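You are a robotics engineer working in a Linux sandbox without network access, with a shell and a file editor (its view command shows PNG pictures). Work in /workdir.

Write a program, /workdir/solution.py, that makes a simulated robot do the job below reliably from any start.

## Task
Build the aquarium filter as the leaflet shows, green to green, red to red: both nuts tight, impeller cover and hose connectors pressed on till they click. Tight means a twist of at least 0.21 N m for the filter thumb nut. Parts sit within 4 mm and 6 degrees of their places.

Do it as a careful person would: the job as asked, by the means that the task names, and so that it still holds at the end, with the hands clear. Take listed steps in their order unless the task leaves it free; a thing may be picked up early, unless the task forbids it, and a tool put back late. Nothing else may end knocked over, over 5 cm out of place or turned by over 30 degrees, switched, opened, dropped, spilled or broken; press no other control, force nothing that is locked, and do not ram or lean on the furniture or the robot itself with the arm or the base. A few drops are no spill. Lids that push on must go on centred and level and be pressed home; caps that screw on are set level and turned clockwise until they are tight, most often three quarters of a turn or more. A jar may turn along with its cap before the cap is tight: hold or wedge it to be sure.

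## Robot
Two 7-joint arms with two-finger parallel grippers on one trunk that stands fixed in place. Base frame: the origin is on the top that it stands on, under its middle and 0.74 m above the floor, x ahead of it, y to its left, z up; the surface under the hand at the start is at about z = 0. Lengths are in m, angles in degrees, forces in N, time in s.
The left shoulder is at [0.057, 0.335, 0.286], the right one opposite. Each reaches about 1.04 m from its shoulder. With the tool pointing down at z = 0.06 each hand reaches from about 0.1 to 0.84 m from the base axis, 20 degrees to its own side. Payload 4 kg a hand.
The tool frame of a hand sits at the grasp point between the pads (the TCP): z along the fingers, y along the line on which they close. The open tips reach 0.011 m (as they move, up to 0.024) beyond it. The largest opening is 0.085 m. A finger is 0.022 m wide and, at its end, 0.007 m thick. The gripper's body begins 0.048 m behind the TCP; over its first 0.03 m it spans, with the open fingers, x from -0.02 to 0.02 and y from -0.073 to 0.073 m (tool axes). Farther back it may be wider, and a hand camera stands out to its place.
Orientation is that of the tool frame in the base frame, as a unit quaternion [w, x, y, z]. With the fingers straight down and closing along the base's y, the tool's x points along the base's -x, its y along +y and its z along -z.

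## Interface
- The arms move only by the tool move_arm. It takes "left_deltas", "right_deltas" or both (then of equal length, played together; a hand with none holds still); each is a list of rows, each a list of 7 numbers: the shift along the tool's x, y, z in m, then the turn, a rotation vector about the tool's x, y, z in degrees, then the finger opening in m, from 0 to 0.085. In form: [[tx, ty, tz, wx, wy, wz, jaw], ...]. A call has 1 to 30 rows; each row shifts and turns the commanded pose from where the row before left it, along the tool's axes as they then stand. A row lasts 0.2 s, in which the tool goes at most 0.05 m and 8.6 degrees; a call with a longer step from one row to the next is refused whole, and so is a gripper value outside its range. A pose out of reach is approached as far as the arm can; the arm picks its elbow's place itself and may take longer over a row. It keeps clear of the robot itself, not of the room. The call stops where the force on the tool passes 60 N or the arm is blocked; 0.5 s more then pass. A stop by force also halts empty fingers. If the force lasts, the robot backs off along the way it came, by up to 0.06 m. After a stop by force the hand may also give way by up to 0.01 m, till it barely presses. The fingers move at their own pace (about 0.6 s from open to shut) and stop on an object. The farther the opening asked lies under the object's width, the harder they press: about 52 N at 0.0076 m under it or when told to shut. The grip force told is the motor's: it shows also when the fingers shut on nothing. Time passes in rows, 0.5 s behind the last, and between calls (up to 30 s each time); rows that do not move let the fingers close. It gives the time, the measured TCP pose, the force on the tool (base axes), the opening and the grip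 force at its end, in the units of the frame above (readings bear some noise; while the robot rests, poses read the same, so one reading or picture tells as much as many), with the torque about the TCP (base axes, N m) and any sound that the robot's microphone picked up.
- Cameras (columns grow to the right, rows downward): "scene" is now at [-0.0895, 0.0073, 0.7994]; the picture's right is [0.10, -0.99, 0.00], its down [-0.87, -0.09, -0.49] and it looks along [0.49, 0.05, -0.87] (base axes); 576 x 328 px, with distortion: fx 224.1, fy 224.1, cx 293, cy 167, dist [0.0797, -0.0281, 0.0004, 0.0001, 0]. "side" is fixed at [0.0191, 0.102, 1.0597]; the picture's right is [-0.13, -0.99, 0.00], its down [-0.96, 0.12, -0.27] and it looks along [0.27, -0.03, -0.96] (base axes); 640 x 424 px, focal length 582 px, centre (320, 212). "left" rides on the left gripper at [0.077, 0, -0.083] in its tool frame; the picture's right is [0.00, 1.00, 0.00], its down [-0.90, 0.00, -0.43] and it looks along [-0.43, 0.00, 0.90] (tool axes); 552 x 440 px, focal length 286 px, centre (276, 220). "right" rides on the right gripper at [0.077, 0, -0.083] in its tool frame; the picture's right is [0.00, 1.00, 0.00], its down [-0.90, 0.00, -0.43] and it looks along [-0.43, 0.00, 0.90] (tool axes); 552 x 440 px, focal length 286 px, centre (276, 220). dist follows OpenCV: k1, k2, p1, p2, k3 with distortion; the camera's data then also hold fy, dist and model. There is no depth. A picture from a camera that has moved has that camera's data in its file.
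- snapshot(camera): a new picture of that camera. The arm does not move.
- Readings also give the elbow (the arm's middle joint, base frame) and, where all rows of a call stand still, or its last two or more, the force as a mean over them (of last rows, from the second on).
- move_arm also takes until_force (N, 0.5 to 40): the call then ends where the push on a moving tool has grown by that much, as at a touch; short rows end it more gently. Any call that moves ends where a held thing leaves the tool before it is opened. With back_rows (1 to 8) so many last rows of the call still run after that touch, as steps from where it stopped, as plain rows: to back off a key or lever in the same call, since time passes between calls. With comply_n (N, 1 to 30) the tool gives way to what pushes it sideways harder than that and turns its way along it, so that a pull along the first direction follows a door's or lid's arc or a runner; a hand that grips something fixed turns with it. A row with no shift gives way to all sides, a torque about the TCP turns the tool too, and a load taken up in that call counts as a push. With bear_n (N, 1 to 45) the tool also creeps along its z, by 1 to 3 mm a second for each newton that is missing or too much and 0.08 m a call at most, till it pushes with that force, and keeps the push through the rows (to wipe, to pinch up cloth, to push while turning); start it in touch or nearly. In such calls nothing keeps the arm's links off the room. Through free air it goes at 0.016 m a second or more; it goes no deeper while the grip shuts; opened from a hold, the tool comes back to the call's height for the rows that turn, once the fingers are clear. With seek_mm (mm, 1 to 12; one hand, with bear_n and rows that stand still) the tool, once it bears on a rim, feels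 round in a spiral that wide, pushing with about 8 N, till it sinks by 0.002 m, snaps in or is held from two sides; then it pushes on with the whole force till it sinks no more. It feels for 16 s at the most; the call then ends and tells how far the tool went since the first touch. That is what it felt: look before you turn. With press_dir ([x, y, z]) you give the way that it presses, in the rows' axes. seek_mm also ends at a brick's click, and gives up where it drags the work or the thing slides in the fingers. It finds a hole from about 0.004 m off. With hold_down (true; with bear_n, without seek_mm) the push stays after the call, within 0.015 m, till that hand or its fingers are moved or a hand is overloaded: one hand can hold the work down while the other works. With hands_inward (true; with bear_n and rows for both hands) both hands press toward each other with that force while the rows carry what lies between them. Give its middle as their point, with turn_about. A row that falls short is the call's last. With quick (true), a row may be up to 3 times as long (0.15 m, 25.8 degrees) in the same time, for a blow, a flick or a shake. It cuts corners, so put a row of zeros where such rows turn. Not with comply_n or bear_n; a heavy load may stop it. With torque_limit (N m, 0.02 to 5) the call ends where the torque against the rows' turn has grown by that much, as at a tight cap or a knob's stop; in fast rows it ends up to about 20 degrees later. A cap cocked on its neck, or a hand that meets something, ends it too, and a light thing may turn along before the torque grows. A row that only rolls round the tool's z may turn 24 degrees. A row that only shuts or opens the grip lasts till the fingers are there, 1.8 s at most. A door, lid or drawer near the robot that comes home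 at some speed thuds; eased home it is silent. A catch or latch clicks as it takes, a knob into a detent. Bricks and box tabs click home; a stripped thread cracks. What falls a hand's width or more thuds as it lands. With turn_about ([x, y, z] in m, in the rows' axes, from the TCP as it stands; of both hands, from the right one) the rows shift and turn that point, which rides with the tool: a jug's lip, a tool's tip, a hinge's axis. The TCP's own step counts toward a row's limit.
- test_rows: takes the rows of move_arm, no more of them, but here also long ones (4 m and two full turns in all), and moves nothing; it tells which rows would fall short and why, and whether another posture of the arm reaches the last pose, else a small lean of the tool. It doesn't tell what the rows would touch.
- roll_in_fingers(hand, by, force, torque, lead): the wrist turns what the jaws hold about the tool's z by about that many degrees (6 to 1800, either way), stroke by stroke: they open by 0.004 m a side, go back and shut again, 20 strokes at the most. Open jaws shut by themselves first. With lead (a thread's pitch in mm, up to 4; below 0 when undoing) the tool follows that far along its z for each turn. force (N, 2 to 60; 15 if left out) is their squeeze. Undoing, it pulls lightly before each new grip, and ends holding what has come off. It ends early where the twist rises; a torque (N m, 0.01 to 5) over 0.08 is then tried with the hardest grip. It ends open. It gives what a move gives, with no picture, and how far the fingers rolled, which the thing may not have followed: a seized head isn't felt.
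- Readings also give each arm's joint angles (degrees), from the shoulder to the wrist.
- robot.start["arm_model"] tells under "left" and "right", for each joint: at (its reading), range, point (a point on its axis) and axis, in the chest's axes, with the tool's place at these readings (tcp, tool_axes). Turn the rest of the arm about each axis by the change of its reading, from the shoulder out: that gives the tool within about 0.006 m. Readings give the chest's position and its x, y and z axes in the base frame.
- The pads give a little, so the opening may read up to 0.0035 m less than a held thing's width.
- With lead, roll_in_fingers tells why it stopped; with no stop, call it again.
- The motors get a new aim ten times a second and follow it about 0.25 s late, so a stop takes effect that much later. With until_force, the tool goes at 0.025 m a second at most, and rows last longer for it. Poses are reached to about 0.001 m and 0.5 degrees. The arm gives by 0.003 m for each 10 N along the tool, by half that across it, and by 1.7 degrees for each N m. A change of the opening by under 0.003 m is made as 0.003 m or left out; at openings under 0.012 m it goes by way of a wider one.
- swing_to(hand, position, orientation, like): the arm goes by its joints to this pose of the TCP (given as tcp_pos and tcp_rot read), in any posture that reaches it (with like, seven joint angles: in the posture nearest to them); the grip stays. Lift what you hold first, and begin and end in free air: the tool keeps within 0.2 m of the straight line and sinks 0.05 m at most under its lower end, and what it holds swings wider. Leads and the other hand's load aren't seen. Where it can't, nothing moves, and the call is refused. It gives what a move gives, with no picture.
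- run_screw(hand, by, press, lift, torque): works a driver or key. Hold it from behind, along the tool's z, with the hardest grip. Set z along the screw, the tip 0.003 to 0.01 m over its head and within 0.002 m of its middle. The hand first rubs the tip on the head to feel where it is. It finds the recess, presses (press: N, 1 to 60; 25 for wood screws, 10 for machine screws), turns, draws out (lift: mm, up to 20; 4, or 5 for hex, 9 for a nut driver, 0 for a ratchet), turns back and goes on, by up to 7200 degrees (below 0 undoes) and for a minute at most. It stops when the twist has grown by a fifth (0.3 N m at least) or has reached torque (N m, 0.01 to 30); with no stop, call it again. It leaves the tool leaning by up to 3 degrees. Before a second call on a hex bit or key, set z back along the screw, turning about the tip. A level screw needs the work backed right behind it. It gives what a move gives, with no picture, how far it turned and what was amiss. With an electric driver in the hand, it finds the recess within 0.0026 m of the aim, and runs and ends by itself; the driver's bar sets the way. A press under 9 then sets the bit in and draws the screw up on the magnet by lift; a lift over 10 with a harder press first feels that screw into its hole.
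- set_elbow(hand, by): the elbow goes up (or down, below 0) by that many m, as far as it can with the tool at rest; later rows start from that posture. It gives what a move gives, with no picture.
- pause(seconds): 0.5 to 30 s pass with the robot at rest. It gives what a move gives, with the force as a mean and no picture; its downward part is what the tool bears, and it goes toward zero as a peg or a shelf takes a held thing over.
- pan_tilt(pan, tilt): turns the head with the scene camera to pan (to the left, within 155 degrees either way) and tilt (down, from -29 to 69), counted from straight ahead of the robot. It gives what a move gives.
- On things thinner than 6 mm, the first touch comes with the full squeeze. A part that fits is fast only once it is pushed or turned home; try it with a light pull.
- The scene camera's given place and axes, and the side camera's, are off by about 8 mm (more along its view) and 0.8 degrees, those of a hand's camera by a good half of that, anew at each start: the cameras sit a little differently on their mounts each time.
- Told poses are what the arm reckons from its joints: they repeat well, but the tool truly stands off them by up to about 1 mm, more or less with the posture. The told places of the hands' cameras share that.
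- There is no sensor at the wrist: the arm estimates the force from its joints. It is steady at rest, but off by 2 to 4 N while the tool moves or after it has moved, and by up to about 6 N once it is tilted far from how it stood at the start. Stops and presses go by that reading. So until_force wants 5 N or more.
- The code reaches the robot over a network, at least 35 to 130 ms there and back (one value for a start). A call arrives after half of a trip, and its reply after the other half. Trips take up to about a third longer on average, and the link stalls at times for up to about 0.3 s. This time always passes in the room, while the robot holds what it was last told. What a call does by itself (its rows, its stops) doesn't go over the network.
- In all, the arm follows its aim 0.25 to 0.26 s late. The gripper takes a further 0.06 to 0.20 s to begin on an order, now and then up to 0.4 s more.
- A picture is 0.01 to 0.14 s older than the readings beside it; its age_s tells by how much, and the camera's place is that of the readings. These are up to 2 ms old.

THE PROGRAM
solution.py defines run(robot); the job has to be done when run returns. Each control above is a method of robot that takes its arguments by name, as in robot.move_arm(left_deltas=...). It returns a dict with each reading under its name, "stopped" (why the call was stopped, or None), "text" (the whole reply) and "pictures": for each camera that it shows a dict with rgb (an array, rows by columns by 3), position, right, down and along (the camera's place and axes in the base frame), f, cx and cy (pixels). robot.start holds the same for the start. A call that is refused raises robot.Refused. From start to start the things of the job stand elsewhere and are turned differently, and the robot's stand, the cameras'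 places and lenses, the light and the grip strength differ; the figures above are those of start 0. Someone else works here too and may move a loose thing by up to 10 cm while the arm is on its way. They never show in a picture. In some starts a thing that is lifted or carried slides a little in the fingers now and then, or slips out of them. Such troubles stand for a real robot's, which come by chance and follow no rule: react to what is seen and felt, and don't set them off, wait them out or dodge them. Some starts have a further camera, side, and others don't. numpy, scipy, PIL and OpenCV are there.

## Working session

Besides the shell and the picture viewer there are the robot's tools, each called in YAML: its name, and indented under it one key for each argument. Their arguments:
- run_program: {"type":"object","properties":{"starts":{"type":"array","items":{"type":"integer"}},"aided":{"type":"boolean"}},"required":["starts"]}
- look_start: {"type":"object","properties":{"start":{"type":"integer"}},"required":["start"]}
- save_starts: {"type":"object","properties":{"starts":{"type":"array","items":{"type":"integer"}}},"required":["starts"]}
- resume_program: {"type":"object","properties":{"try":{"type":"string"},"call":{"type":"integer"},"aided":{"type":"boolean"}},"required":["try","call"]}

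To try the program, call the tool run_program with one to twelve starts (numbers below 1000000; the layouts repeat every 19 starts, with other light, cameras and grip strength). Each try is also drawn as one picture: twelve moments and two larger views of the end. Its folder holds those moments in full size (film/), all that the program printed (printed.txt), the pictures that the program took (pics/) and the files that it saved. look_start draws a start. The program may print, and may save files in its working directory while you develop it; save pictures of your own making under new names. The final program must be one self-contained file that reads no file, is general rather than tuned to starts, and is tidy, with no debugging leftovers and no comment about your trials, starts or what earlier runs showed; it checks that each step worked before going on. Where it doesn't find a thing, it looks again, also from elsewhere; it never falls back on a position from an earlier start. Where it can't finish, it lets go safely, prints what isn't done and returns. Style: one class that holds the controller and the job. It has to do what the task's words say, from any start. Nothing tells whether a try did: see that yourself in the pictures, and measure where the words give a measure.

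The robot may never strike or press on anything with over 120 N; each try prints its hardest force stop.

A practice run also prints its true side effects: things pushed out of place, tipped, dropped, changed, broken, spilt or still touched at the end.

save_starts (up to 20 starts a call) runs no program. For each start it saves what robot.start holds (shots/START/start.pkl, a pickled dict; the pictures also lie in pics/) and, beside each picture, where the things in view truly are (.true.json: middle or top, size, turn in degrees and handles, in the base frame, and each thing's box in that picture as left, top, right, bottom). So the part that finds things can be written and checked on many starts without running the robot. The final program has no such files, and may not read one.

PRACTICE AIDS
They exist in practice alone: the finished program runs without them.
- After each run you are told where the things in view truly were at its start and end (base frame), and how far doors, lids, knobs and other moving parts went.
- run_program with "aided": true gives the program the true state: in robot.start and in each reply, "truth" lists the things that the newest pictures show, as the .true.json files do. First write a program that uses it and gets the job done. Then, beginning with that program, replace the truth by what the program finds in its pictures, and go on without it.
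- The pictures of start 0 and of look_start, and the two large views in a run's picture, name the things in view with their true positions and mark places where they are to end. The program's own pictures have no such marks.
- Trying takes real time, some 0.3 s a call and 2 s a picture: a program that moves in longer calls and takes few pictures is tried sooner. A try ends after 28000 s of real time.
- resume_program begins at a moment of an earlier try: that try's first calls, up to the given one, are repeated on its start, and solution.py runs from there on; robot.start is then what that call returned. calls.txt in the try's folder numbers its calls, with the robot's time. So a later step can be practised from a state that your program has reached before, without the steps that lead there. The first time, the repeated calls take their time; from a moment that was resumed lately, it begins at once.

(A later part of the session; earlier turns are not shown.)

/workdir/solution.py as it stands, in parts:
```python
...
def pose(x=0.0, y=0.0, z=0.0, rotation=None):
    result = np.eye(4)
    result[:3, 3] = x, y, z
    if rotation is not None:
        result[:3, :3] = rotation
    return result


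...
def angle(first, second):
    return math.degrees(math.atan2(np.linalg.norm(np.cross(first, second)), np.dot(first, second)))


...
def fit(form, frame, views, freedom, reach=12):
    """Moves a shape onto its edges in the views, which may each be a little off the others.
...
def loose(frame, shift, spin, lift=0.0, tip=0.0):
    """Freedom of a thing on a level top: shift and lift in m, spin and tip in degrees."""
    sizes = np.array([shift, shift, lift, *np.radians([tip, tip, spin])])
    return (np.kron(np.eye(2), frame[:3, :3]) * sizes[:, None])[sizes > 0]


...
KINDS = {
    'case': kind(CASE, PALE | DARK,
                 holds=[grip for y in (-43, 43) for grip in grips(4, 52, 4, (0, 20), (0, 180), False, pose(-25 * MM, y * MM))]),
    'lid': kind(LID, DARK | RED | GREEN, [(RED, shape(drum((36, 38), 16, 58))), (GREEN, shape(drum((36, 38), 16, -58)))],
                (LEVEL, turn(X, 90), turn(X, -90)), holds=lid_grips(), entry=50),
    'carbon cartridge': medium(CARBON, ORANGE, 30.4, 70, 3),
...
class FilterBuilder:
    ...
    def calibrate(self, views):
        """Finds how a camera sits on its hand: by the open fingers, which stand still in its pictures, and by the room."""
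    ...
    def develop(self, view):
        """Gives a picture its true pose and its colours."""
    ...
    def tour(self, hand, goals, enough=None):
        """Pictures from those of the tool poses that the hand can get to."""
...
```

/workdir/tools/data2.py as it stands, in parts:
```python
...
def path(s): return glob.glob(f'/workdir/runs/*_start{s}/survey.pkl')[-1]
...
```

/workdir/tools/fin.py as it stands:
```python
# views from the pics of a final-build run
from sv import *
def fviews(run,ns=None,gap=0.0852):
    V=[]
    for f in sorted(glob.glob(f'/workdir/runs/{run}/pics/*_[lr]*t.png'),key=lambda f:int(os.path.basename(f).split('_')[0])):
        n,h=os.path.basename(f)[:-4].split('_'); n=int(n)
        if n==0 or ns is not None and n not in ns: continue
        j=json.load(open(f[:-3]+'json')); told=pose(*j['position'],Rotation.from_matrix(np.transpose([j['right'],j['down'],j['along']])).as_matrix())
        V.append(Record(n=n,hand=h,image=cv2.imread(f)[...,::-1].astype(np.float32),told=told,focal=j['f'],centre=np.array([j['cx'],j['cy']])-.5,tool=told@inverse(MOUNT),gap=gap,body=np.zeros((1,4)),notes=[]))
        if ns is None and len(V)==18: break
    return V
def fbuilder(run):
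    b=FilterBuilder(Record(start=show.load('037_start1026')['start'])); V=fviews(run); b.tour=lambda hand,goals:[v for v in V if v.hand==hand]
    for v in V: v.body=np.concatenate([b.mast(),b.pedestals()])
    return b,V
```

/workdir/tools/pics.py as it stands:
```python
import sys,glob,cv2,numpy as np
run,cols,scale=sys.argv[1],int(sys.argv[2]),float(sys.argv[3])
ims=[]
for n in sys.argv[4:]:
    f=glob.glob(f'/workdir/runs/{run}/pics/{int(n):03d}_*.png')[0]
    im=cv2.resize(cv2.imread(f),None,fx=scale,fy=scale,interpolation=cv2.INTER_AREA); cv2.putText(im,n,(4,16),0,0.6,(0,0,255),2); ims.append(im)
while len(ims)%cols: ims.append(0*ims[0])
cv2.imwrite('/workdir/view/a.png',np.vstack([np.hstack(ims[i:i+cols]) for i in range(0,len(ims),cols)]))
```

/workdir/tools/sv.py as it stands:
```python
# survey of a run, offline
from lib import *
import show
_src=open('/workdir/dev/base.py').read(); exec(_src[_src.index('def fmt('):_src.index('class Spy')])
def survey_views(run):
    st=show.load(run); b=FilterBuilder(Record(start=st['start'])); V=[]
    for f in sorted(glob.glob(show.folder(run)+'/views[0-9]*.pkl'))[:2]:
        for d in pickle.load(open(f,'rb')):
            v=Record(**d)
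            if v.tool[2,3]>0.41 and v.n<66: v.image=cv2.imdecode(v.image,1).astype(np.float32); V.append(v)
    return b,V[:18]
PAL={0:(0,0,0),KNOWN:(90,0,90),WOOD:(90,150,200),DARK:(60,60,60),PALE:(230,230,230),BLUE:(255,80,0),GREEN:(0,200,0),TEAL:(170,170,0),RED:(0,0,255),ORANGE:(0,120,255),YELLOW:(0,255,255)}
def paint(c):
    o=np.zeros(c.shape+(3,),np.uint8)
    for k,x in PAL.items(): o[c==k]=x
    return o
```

View /workdir/view/ends043.png

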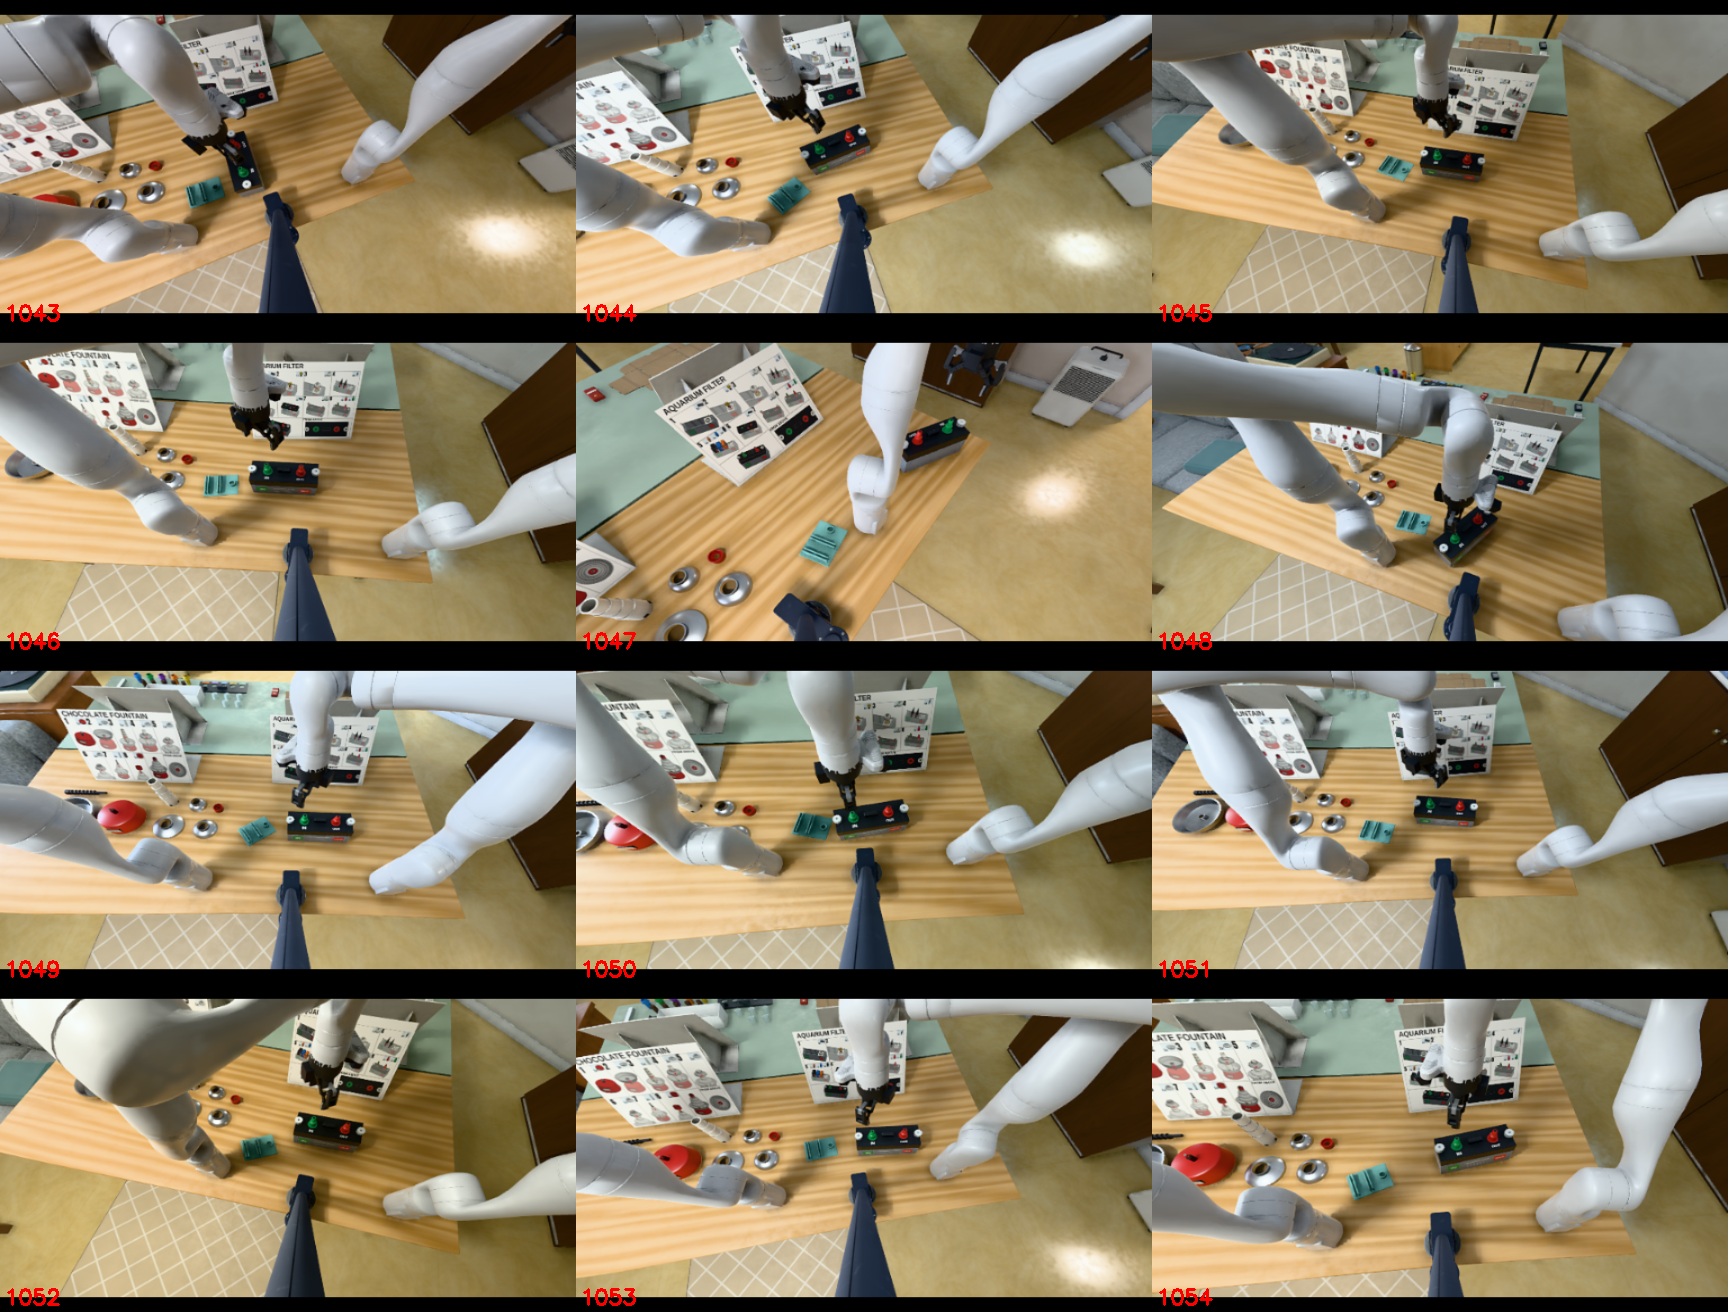

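```bash
cd /workdir && python3 - <<'EOF'
import cv2,glob,os,numpy as np
tiles=[]
def tile(d,n,txt):
    im=cv2.resize(cv2.imread(glob.glob(f'{d}/pics/{n:03d}_*.png')[0]),(300,239),interpolation=cv2.INTER_AREA); cv2.putText(im,txt,(3,16),0,0.55,(0,0,255),2); return im
for d in sorted(glob.glob('runs/043_*')):
    C=[l.split() for l in open(d+'/calls.txt') if l[0].isdigit()]
    P=sorted({int(os.path.basename(f).split('_')[0]) for f in glob.glob(d+'/pics/*.png')})
    for s in [int(a[0]) for a,b in zip(C,C[1:]) if a[3]=='pause' and b[3]!='snapshot']:
        a=max(p for p in P if p<s); b=min(p for p in P if p>s)
        print(d[-4:],s,' '.join(c[3][:4] for c in C if a<=int(c[0])<=min(b,s+9))[-110:])
        tiles.append(np.hstack([tile(d,a,f'{d[-4:]} #{a} before'),tile(d,b,f'#{b} after')]))
d='runs/043_start1048'; tiles.append(np.hstack([tile(d,98,'1048 impeller'),tile(d,108,'1048 impeller')]))
for k in (0,1): cv2.imwrite(f'view/set{k}.png',np.vstack([np.hstack(tiles[i:i+3]) for i in range(12*k,12*k+12,3)]))
EOF
```

```text
1043 396 swin move paus snap move paus snap paus move move swin paus snap swin paus snap swin
1043 553 test test test move move paus move
1044 173 move paus move move swin paus snap swin paus snap swin
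1044 215 move paus move move swin
1044 539 test test test move paus move move swin
1044 745  snap move paus snap move move move move paus snap test move paus move move swin paus snap swin paus snap swin
1045 99 move paus snap paus move
1045 149 move move paus snap test move paus move move swin paus snap
1045 462 move move move paus move move
1045 503  snap move swin move paus snap move swin paus snap swin swin move paus snap move paus snap paus move move swin
1045 543 move paus snap paus move
1046 293 swin move paus snap move paus snap paus move move swin
1046 415 paus snap paus move move swin paus snap swin paus snap swin
1046 675  move move move move move move move move move move move move paus move test move move paus snap move paus snap
1046 783  move move move move move move move move move move move move paus move test move move paus snap move paus snap
1047 287 test test move move move move paus snap move paus snap paus test move paus snap
1047 606  snap move paus snap move move move move paus snap test move paus move move swin paus snap swin paus snap swin
1049 283 test move paus move move swin paus
1050 295 paus snap move swin move paus snap move paus snap paus move
1050 354 paus snap paus move
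1052 67 snap paus move move swin
1052 316 move move move move paus move move test move move paus snap move paus
1053 423 move move move paus move move
```

View /workdir/view/set0.png

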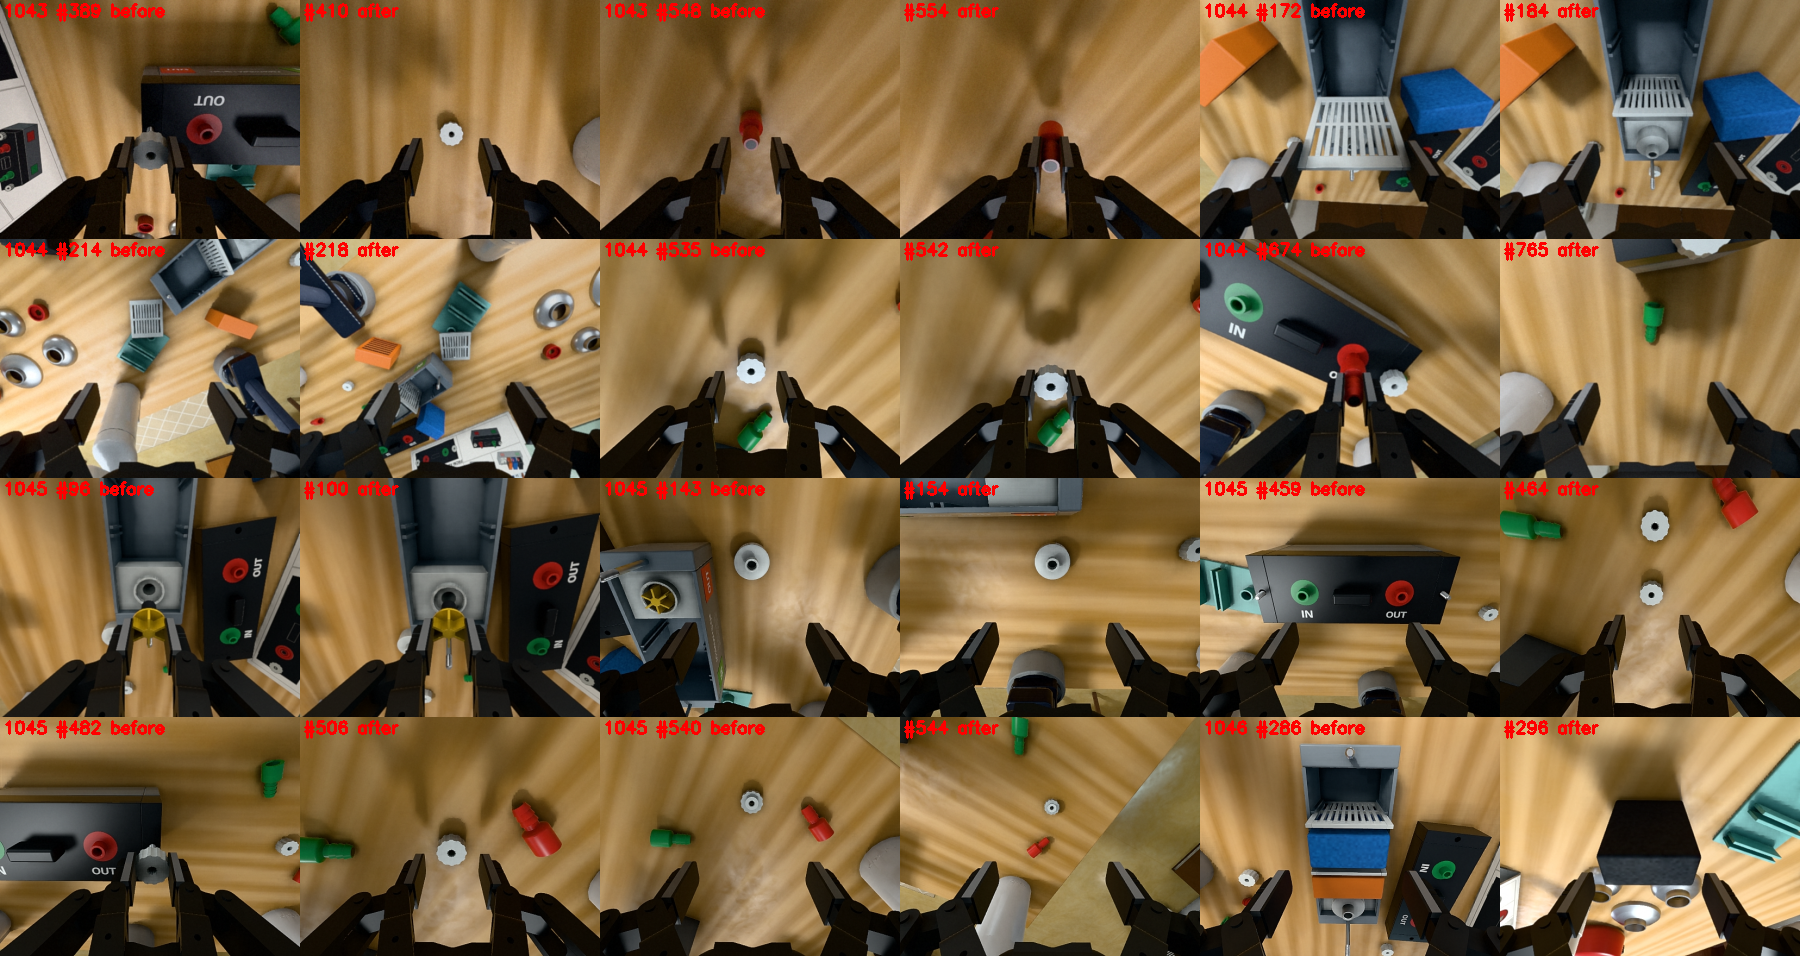

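View /workdir/view/set1.png

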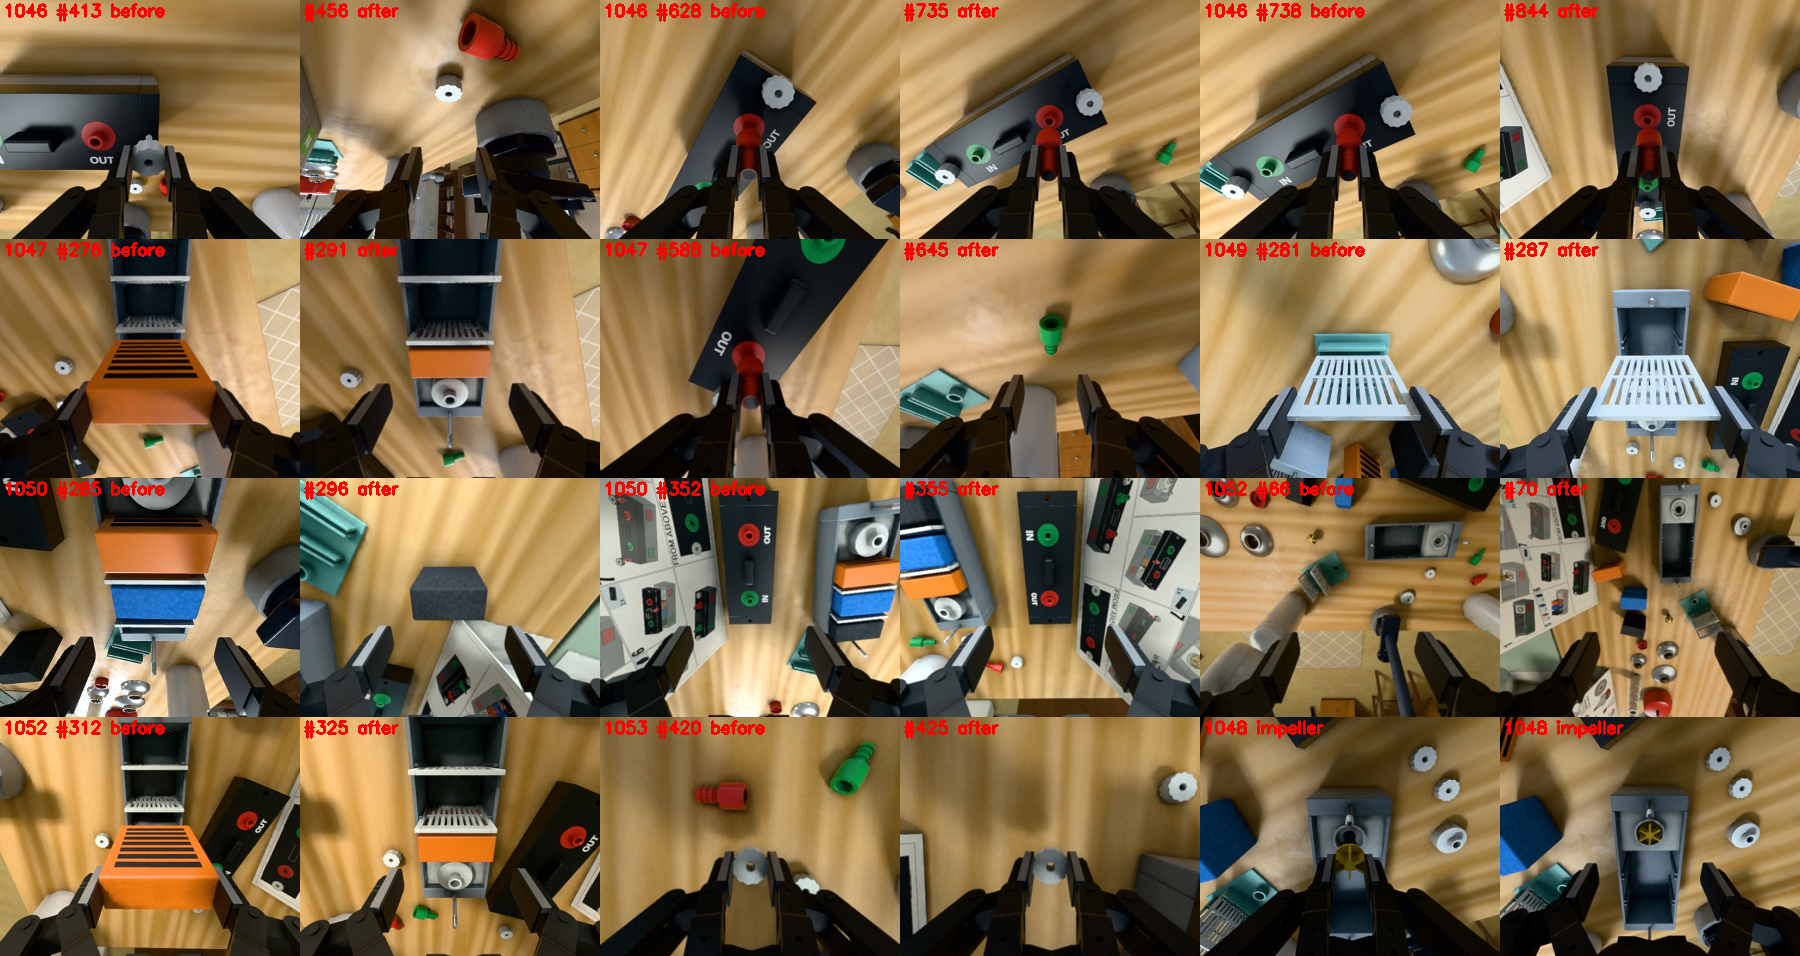

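```bash
cd /workdir && cat > tools/setb.py <<'EOF'
import cv2,glob,os,sys,numpy as np
tiles=[]
def tile(d,n,txt):
    im=cv2.resize(cv2.imread(glob.glob(f'{d}/pics/{n:03d}_*.png')[0]),(300,239),interpolation=cv2.INTER_AREA); cv2.putText(im,txt,(3,16),0,0.55,(0,0,255),2); return im
for d in sorted(glob.glob(f'/workdir/runs/{sys.argv[1]}_*')):
    C=[l.split() for l in open(d+'/calls.txt') if l[0].isdigit()]
    P=sorted({int(os.path.basename(f).split('_')[0]) for f in glob.glob(d+'/pics/*.png')})[1:]
    S=[int(c[0]) for c in C if c[3]=='snapshot']; assert len(S)==len(P); M=dict(zip(S,P))
    for s in [int(a[0]) for a,b in zip(C,C[1:]) if a[3]=='pause' and b[3]!='snapshot']:
        a=max(p for p in S if p<s); b=min(p for p in S if p>s)
        print(d[-4:],M[a],M[b],s-a-1,'calls between:',' '.join(c[3][:4] for c in C if max(a,s-5)<=int(c[0])<=min(b,s+5)))
        tiles.append(np.hstack([tile(d,M[a],f'{d[-4:]} #{M[a]} before'),tile(d,M[b],f'#{M[b]} after')]))
while len(tiles)%12: tiles.append(0*tiles[0])
for k in range(len(tiles)//12): cv2.imwrite(f'/workdir/view/setb{k}.png',np.vstack([np.hstack(tiles[i:i+3]) for i in range(12*k,12*k+12,3)]))
EOF
python3 tools/setb.py 043
```

```text
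1043 439 445 0 calls between: snap paus move move swin paus snap
1043 597 610 6 calls between: test test test move move paus move move swin paus snap
1044 199 208 2 calls between: snap test move paus move move swin paus snap
1044 246 254 2 calls between: snap test move paus move move swin paus snap
1044 587 597 4 calls between: snap test test test move paus move move swin paus snap
1044 800 808 2 calls between: snap test move paus move move swin paus snap
1045 120 127 0 calls between: snap paus move move swin paus snap
1045 176 184 2 calls between: snap test move paus move move swin paus snap
1045 506 516 4 calls between: snap move move move move paus move move swin paus snap
1045 553 559 0 calls between: snap paus move move swin paus snap
1045 594 601 0 calls between: snap paus move move swin paus snap
1046 329 335 0 calls between: snap paus move move swin paus snap
1046 459 465 0 calls between: snap paus move move swin paus snap
1046 628 735 98 calls between: move move move move move paus move test move move paus
1046 738 844 98 calls between: move move move move move paus move test move move paus
1047 323 328 0 calls between: snap paus test move paus snap
1047 654 662 2 calls between: snap test move paus move move swin paus snap
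1049 317 326 2 calls between: snap test move paus move move swin paus snap
1050 332 338 0 calls between: snap paus move move swin paus snap
1050 395 401 0 calls between: snap paus move move swin paus snap
1052 85 92 0 calls between: snap paus move move swin paus snap
1052 348 363 6 calls between: move move move move move paus move move test move move
1053 453 476 13 calls between: roll move move move move paus move move move swin paus
```

View /workdir/view/setb0.png

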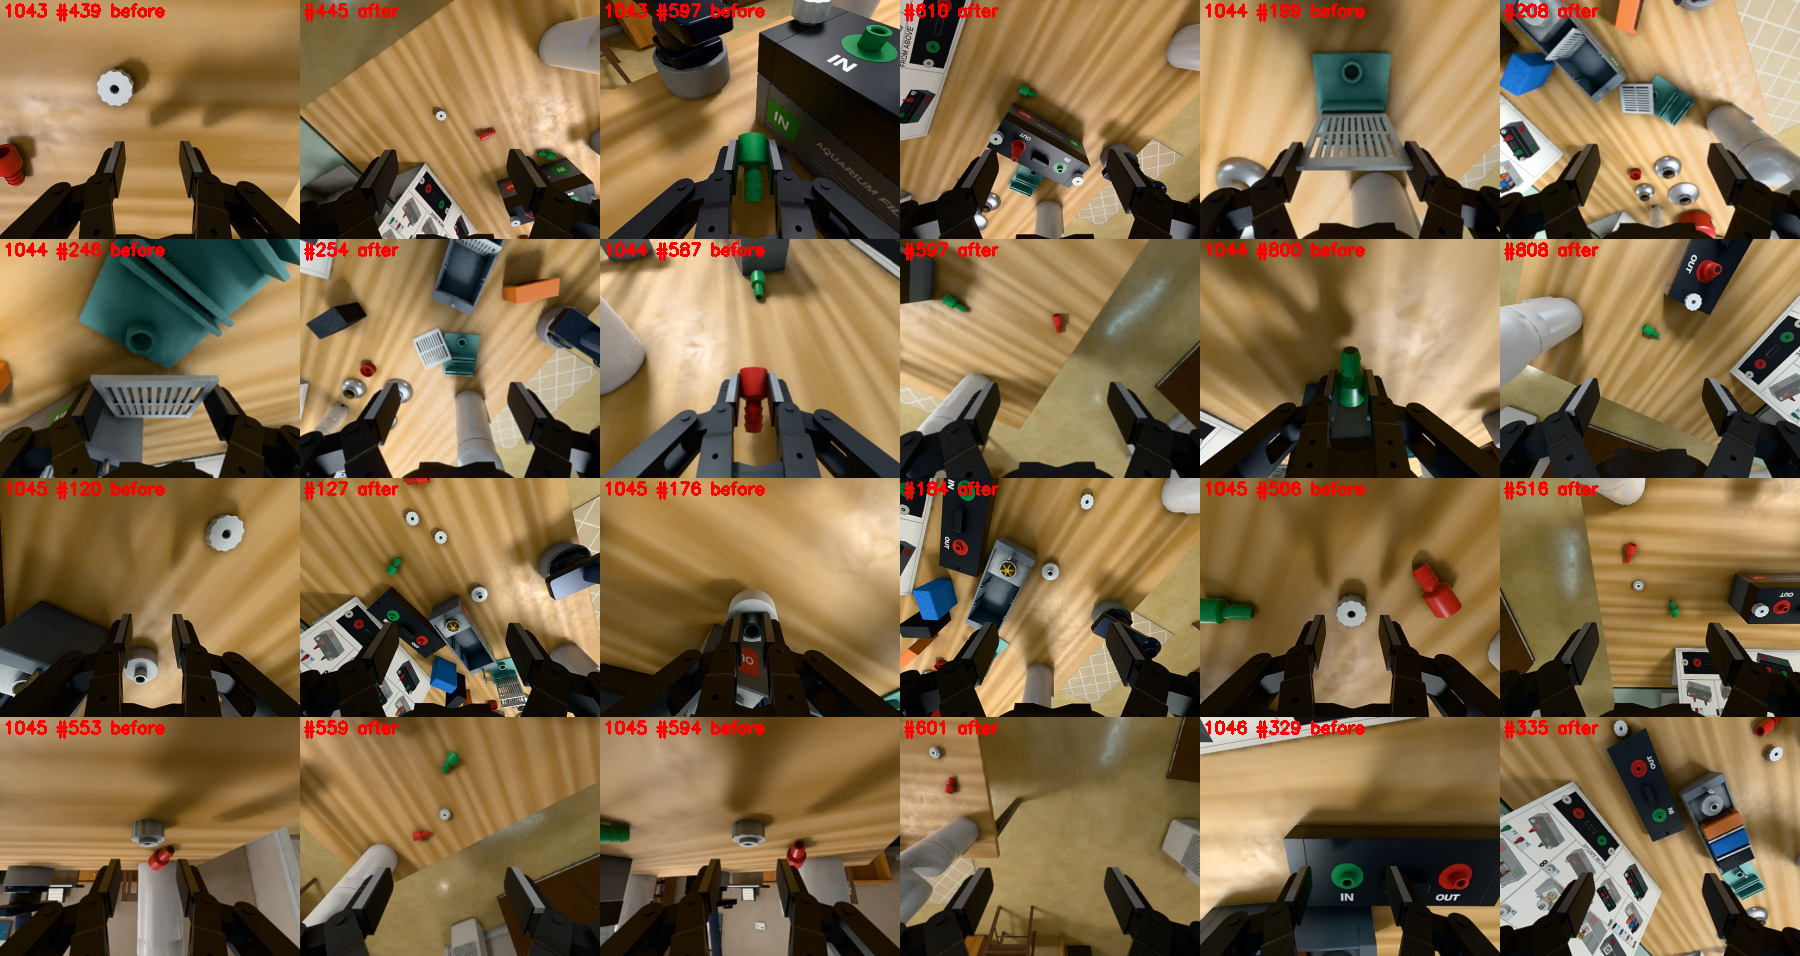

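View /workdir/view/setb1.png

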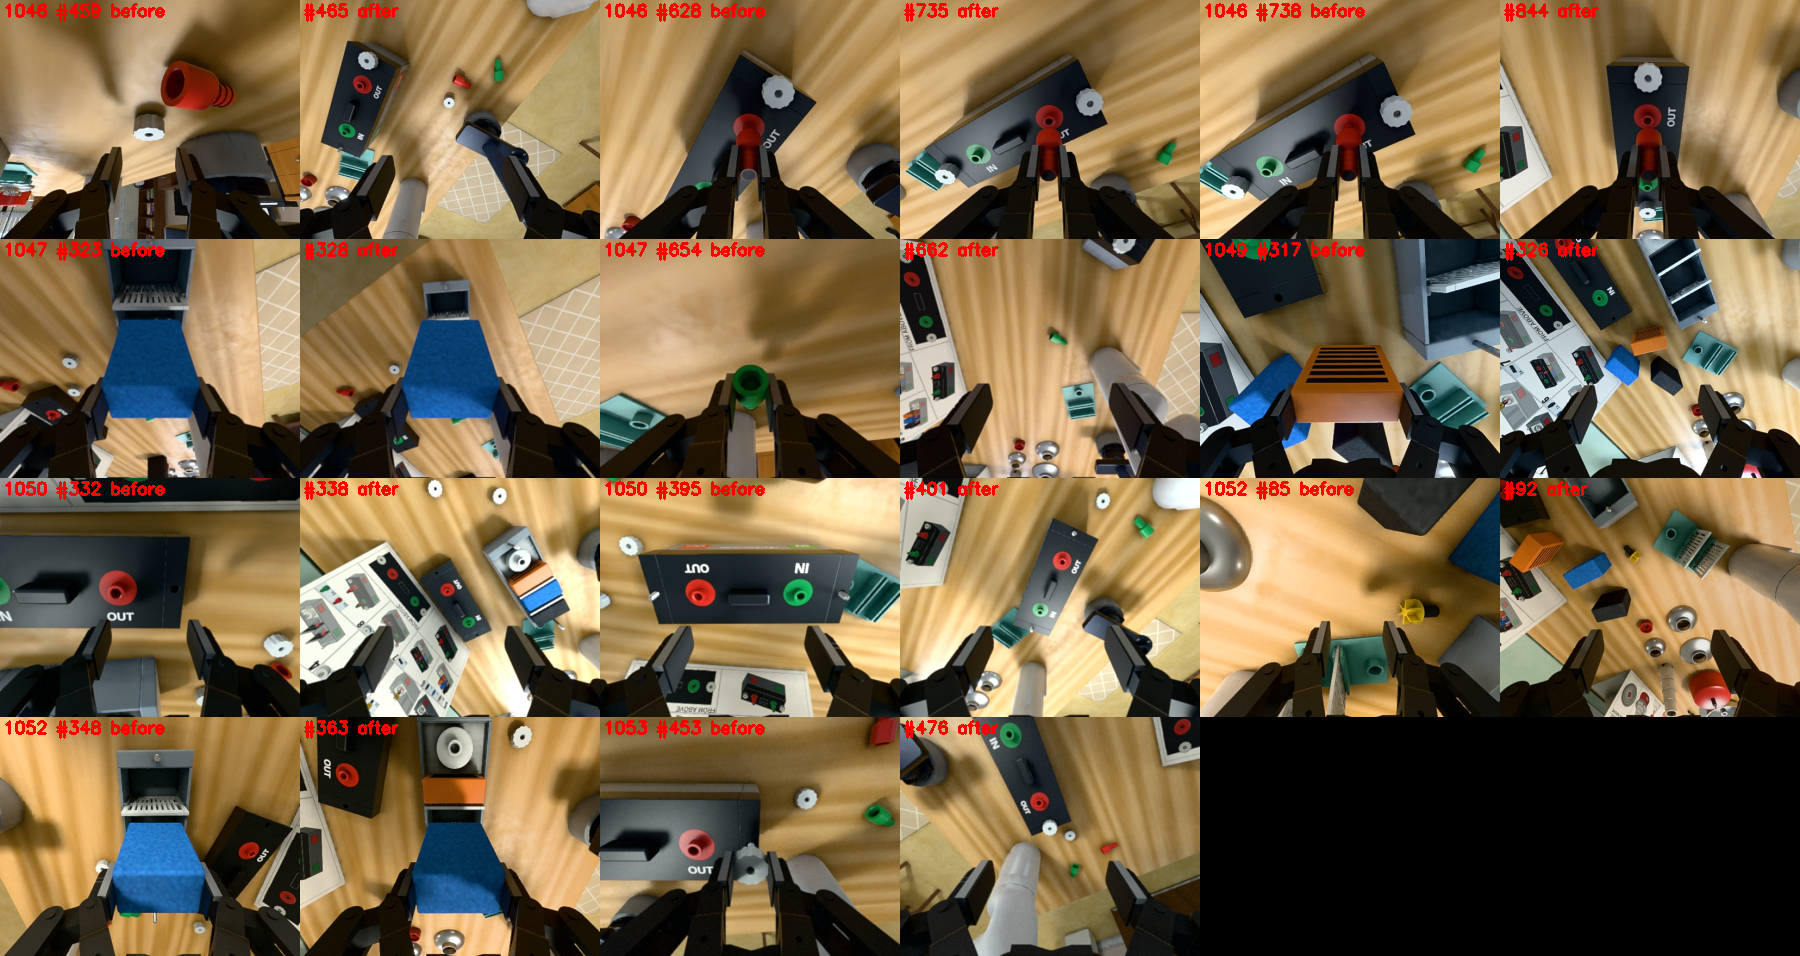

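```bash
cd /workdir && ls runs/043_start1045/pics | grep png | awk -F_ '$1>594' | tr '\n' ' '; echo; ls runs/043_start1046/pics | grep png | awk -F_ '$1>840' | sort -n | tr '\n' ' '; python3 tools/pics.py 043_start1045 6 0.55 $(ls runs/043_start1045/pics | grep png | awk -F_ '$1>625{print $1}' | sort -n | head -24)
```

```text
601_right.png 604_right.png 607_right.png 610_right.png 613_right.png 616_right.png 619_right.png 622_right.png 625_right.png 629_left.png 633_left.png 636_left.png 639_left.png 642_left.png 645_left.png 648_left.png 651_left.png 654_left.png 658_left.png 664_left.png 668_left.png 671_left.png 675_left.png 678_left.png 684_left.png 690_left.png 704_right.png 707_right.png 713_right.png 719_right.png 731_right.png 734_right.png 740_right.png 746_right.png 749_right.png 770_right.png 773_right.png 779_right.png 787_right.png 799_left.png 802_left.png 808_left.png 813_left.png 816_left.png 834_left.png 837_left.png 843_left.png 848_left.png 860_right.png 863_right.png 869_right.png 875_right.png 886_left.png 889_left.png 895_left.png 900_left.png 903_left.png 
844_left.png 847_left.png 925_left.png 928_left.png 934_left.png 939_left.png 950_right.png 953_right.png 959_right.png 967_right.png 979_left.png 982_left.png 988_left.png 993_left.png 996_left.png 
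```

View /workdir/view/a.png

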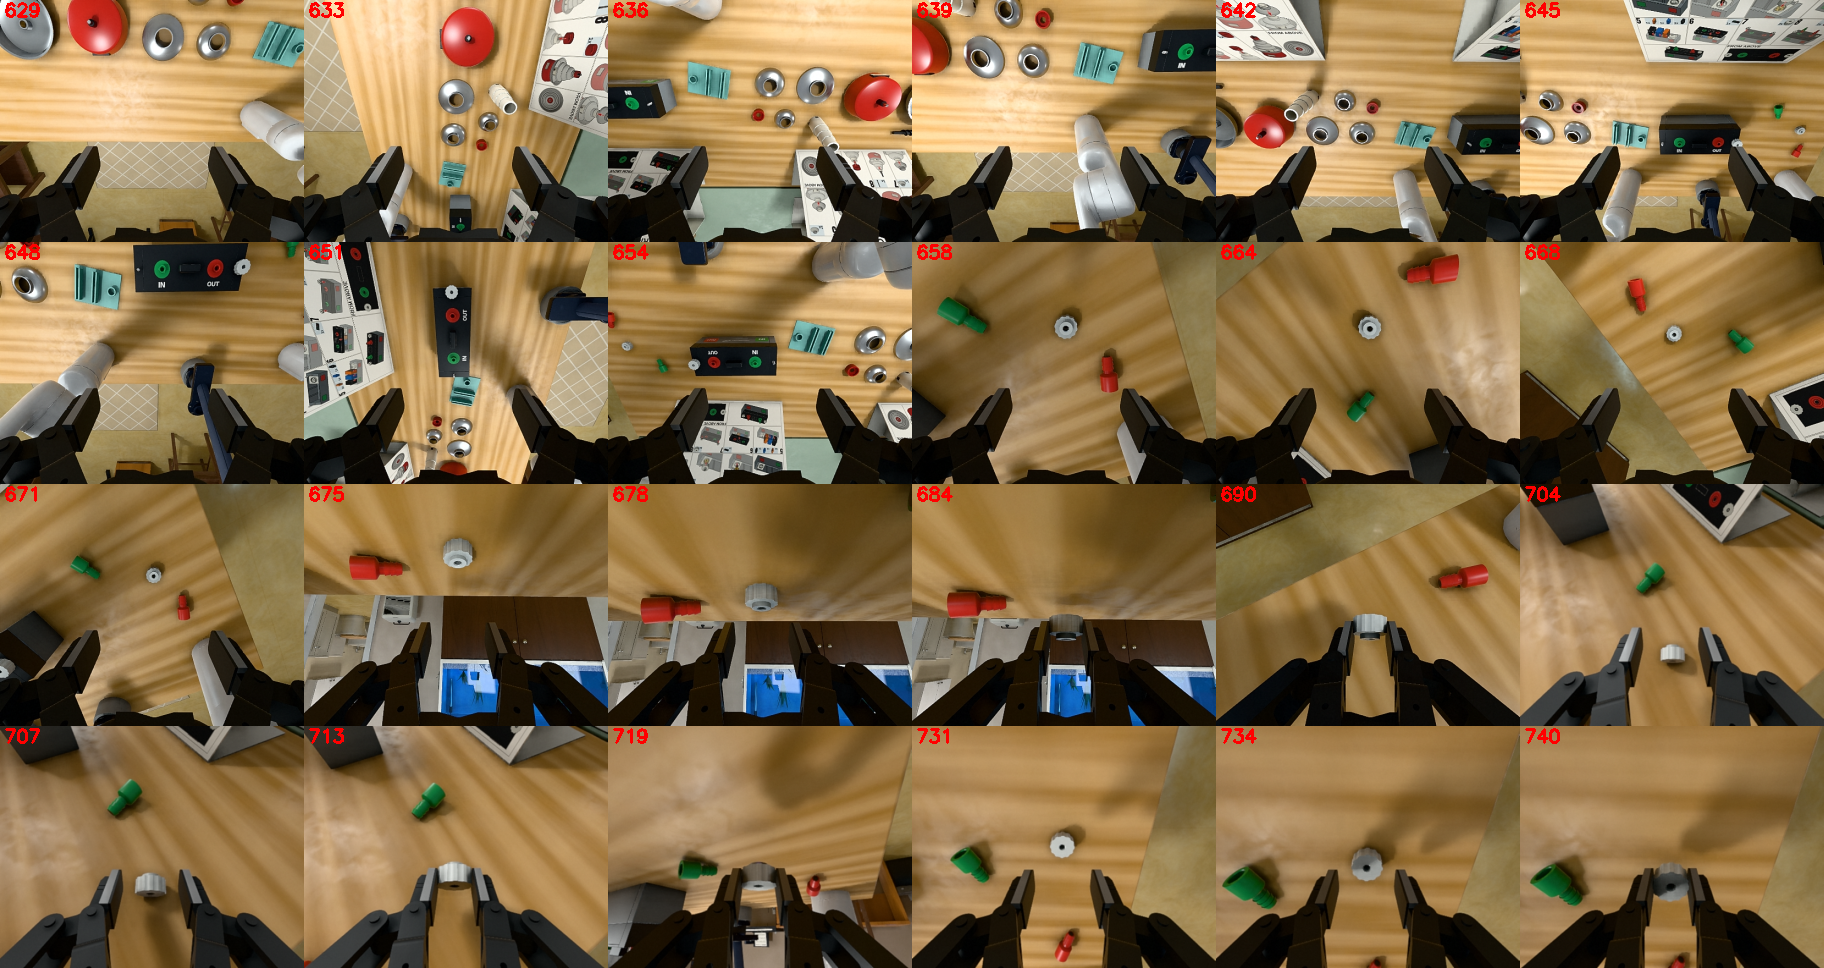

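```bash
cd /workdir/tools && export OMP_NUM_THREADS=1 && cat > t.py <<'EOF'
from fin import *
run='043_start1046'; b,V=fbuilder(run); b.cameras['left']=b.calibrate(b.tour('left',0))
W=[b.develop(v) for v in fviews(run,[993,996],0.013)]
sort=KINDS['red connector']; start=pose(0.292,0.007,0.1067)
for v in W:
    f=fit(sort.form,start,[v],loose(start,0.001,0,0.0005,5),10); print(v.n,'tilt %.1f score %.2f'%(angle(f.frame[:3,2],Z),f.score))
EOF
python3 t.py; cd .. && python3 tools/pics.py 043_start1046 2 1.2 993 996; cmp solution.py runs/043_start1054/solution.py && echo same-as-tried; grep -n -E "print\(|open\(|^class |^def run|^import|^from" solution.py; grep -n "#" solution.py | grep -v -- '-----' | head
```

```text
993 tilt 0.6 score 0.57
996 tilt 1.5 score 0.48
same-as-tried
6:import functools
7:import itertools
8:import math
9:from types import SimpleNamespace as Record
11:import cv2
12:import numpy as np
13:from scipy import ndimage
14:from scipy.linalg import block_diag
15:from scipy.optimize import least_squares
16:from scipy.spatial.distance import cdist
17:from scipy.spatial.transform import Rotation
1155:class FilterBuilder:
2151:            print(f'Stopped: {self.setback}. Not fitted: {", ".join(name for name, _, _ in todo)}.')
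2163:            print(f'The hand could not be cleared: {trouble}.')
2166:def run(robot):
```

View /workdir/view/a.png

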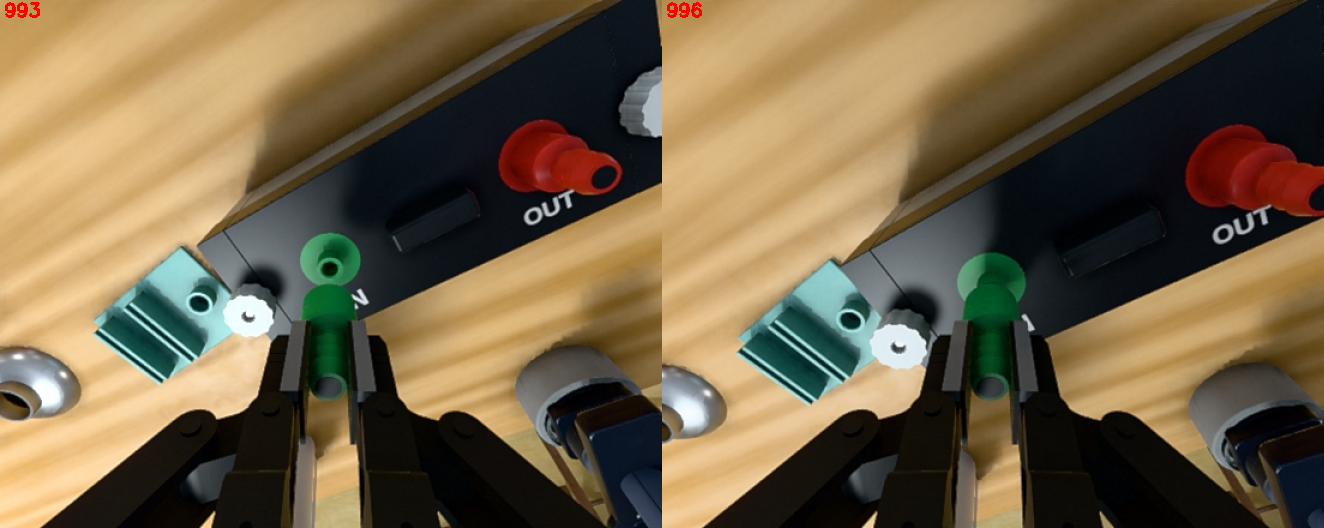

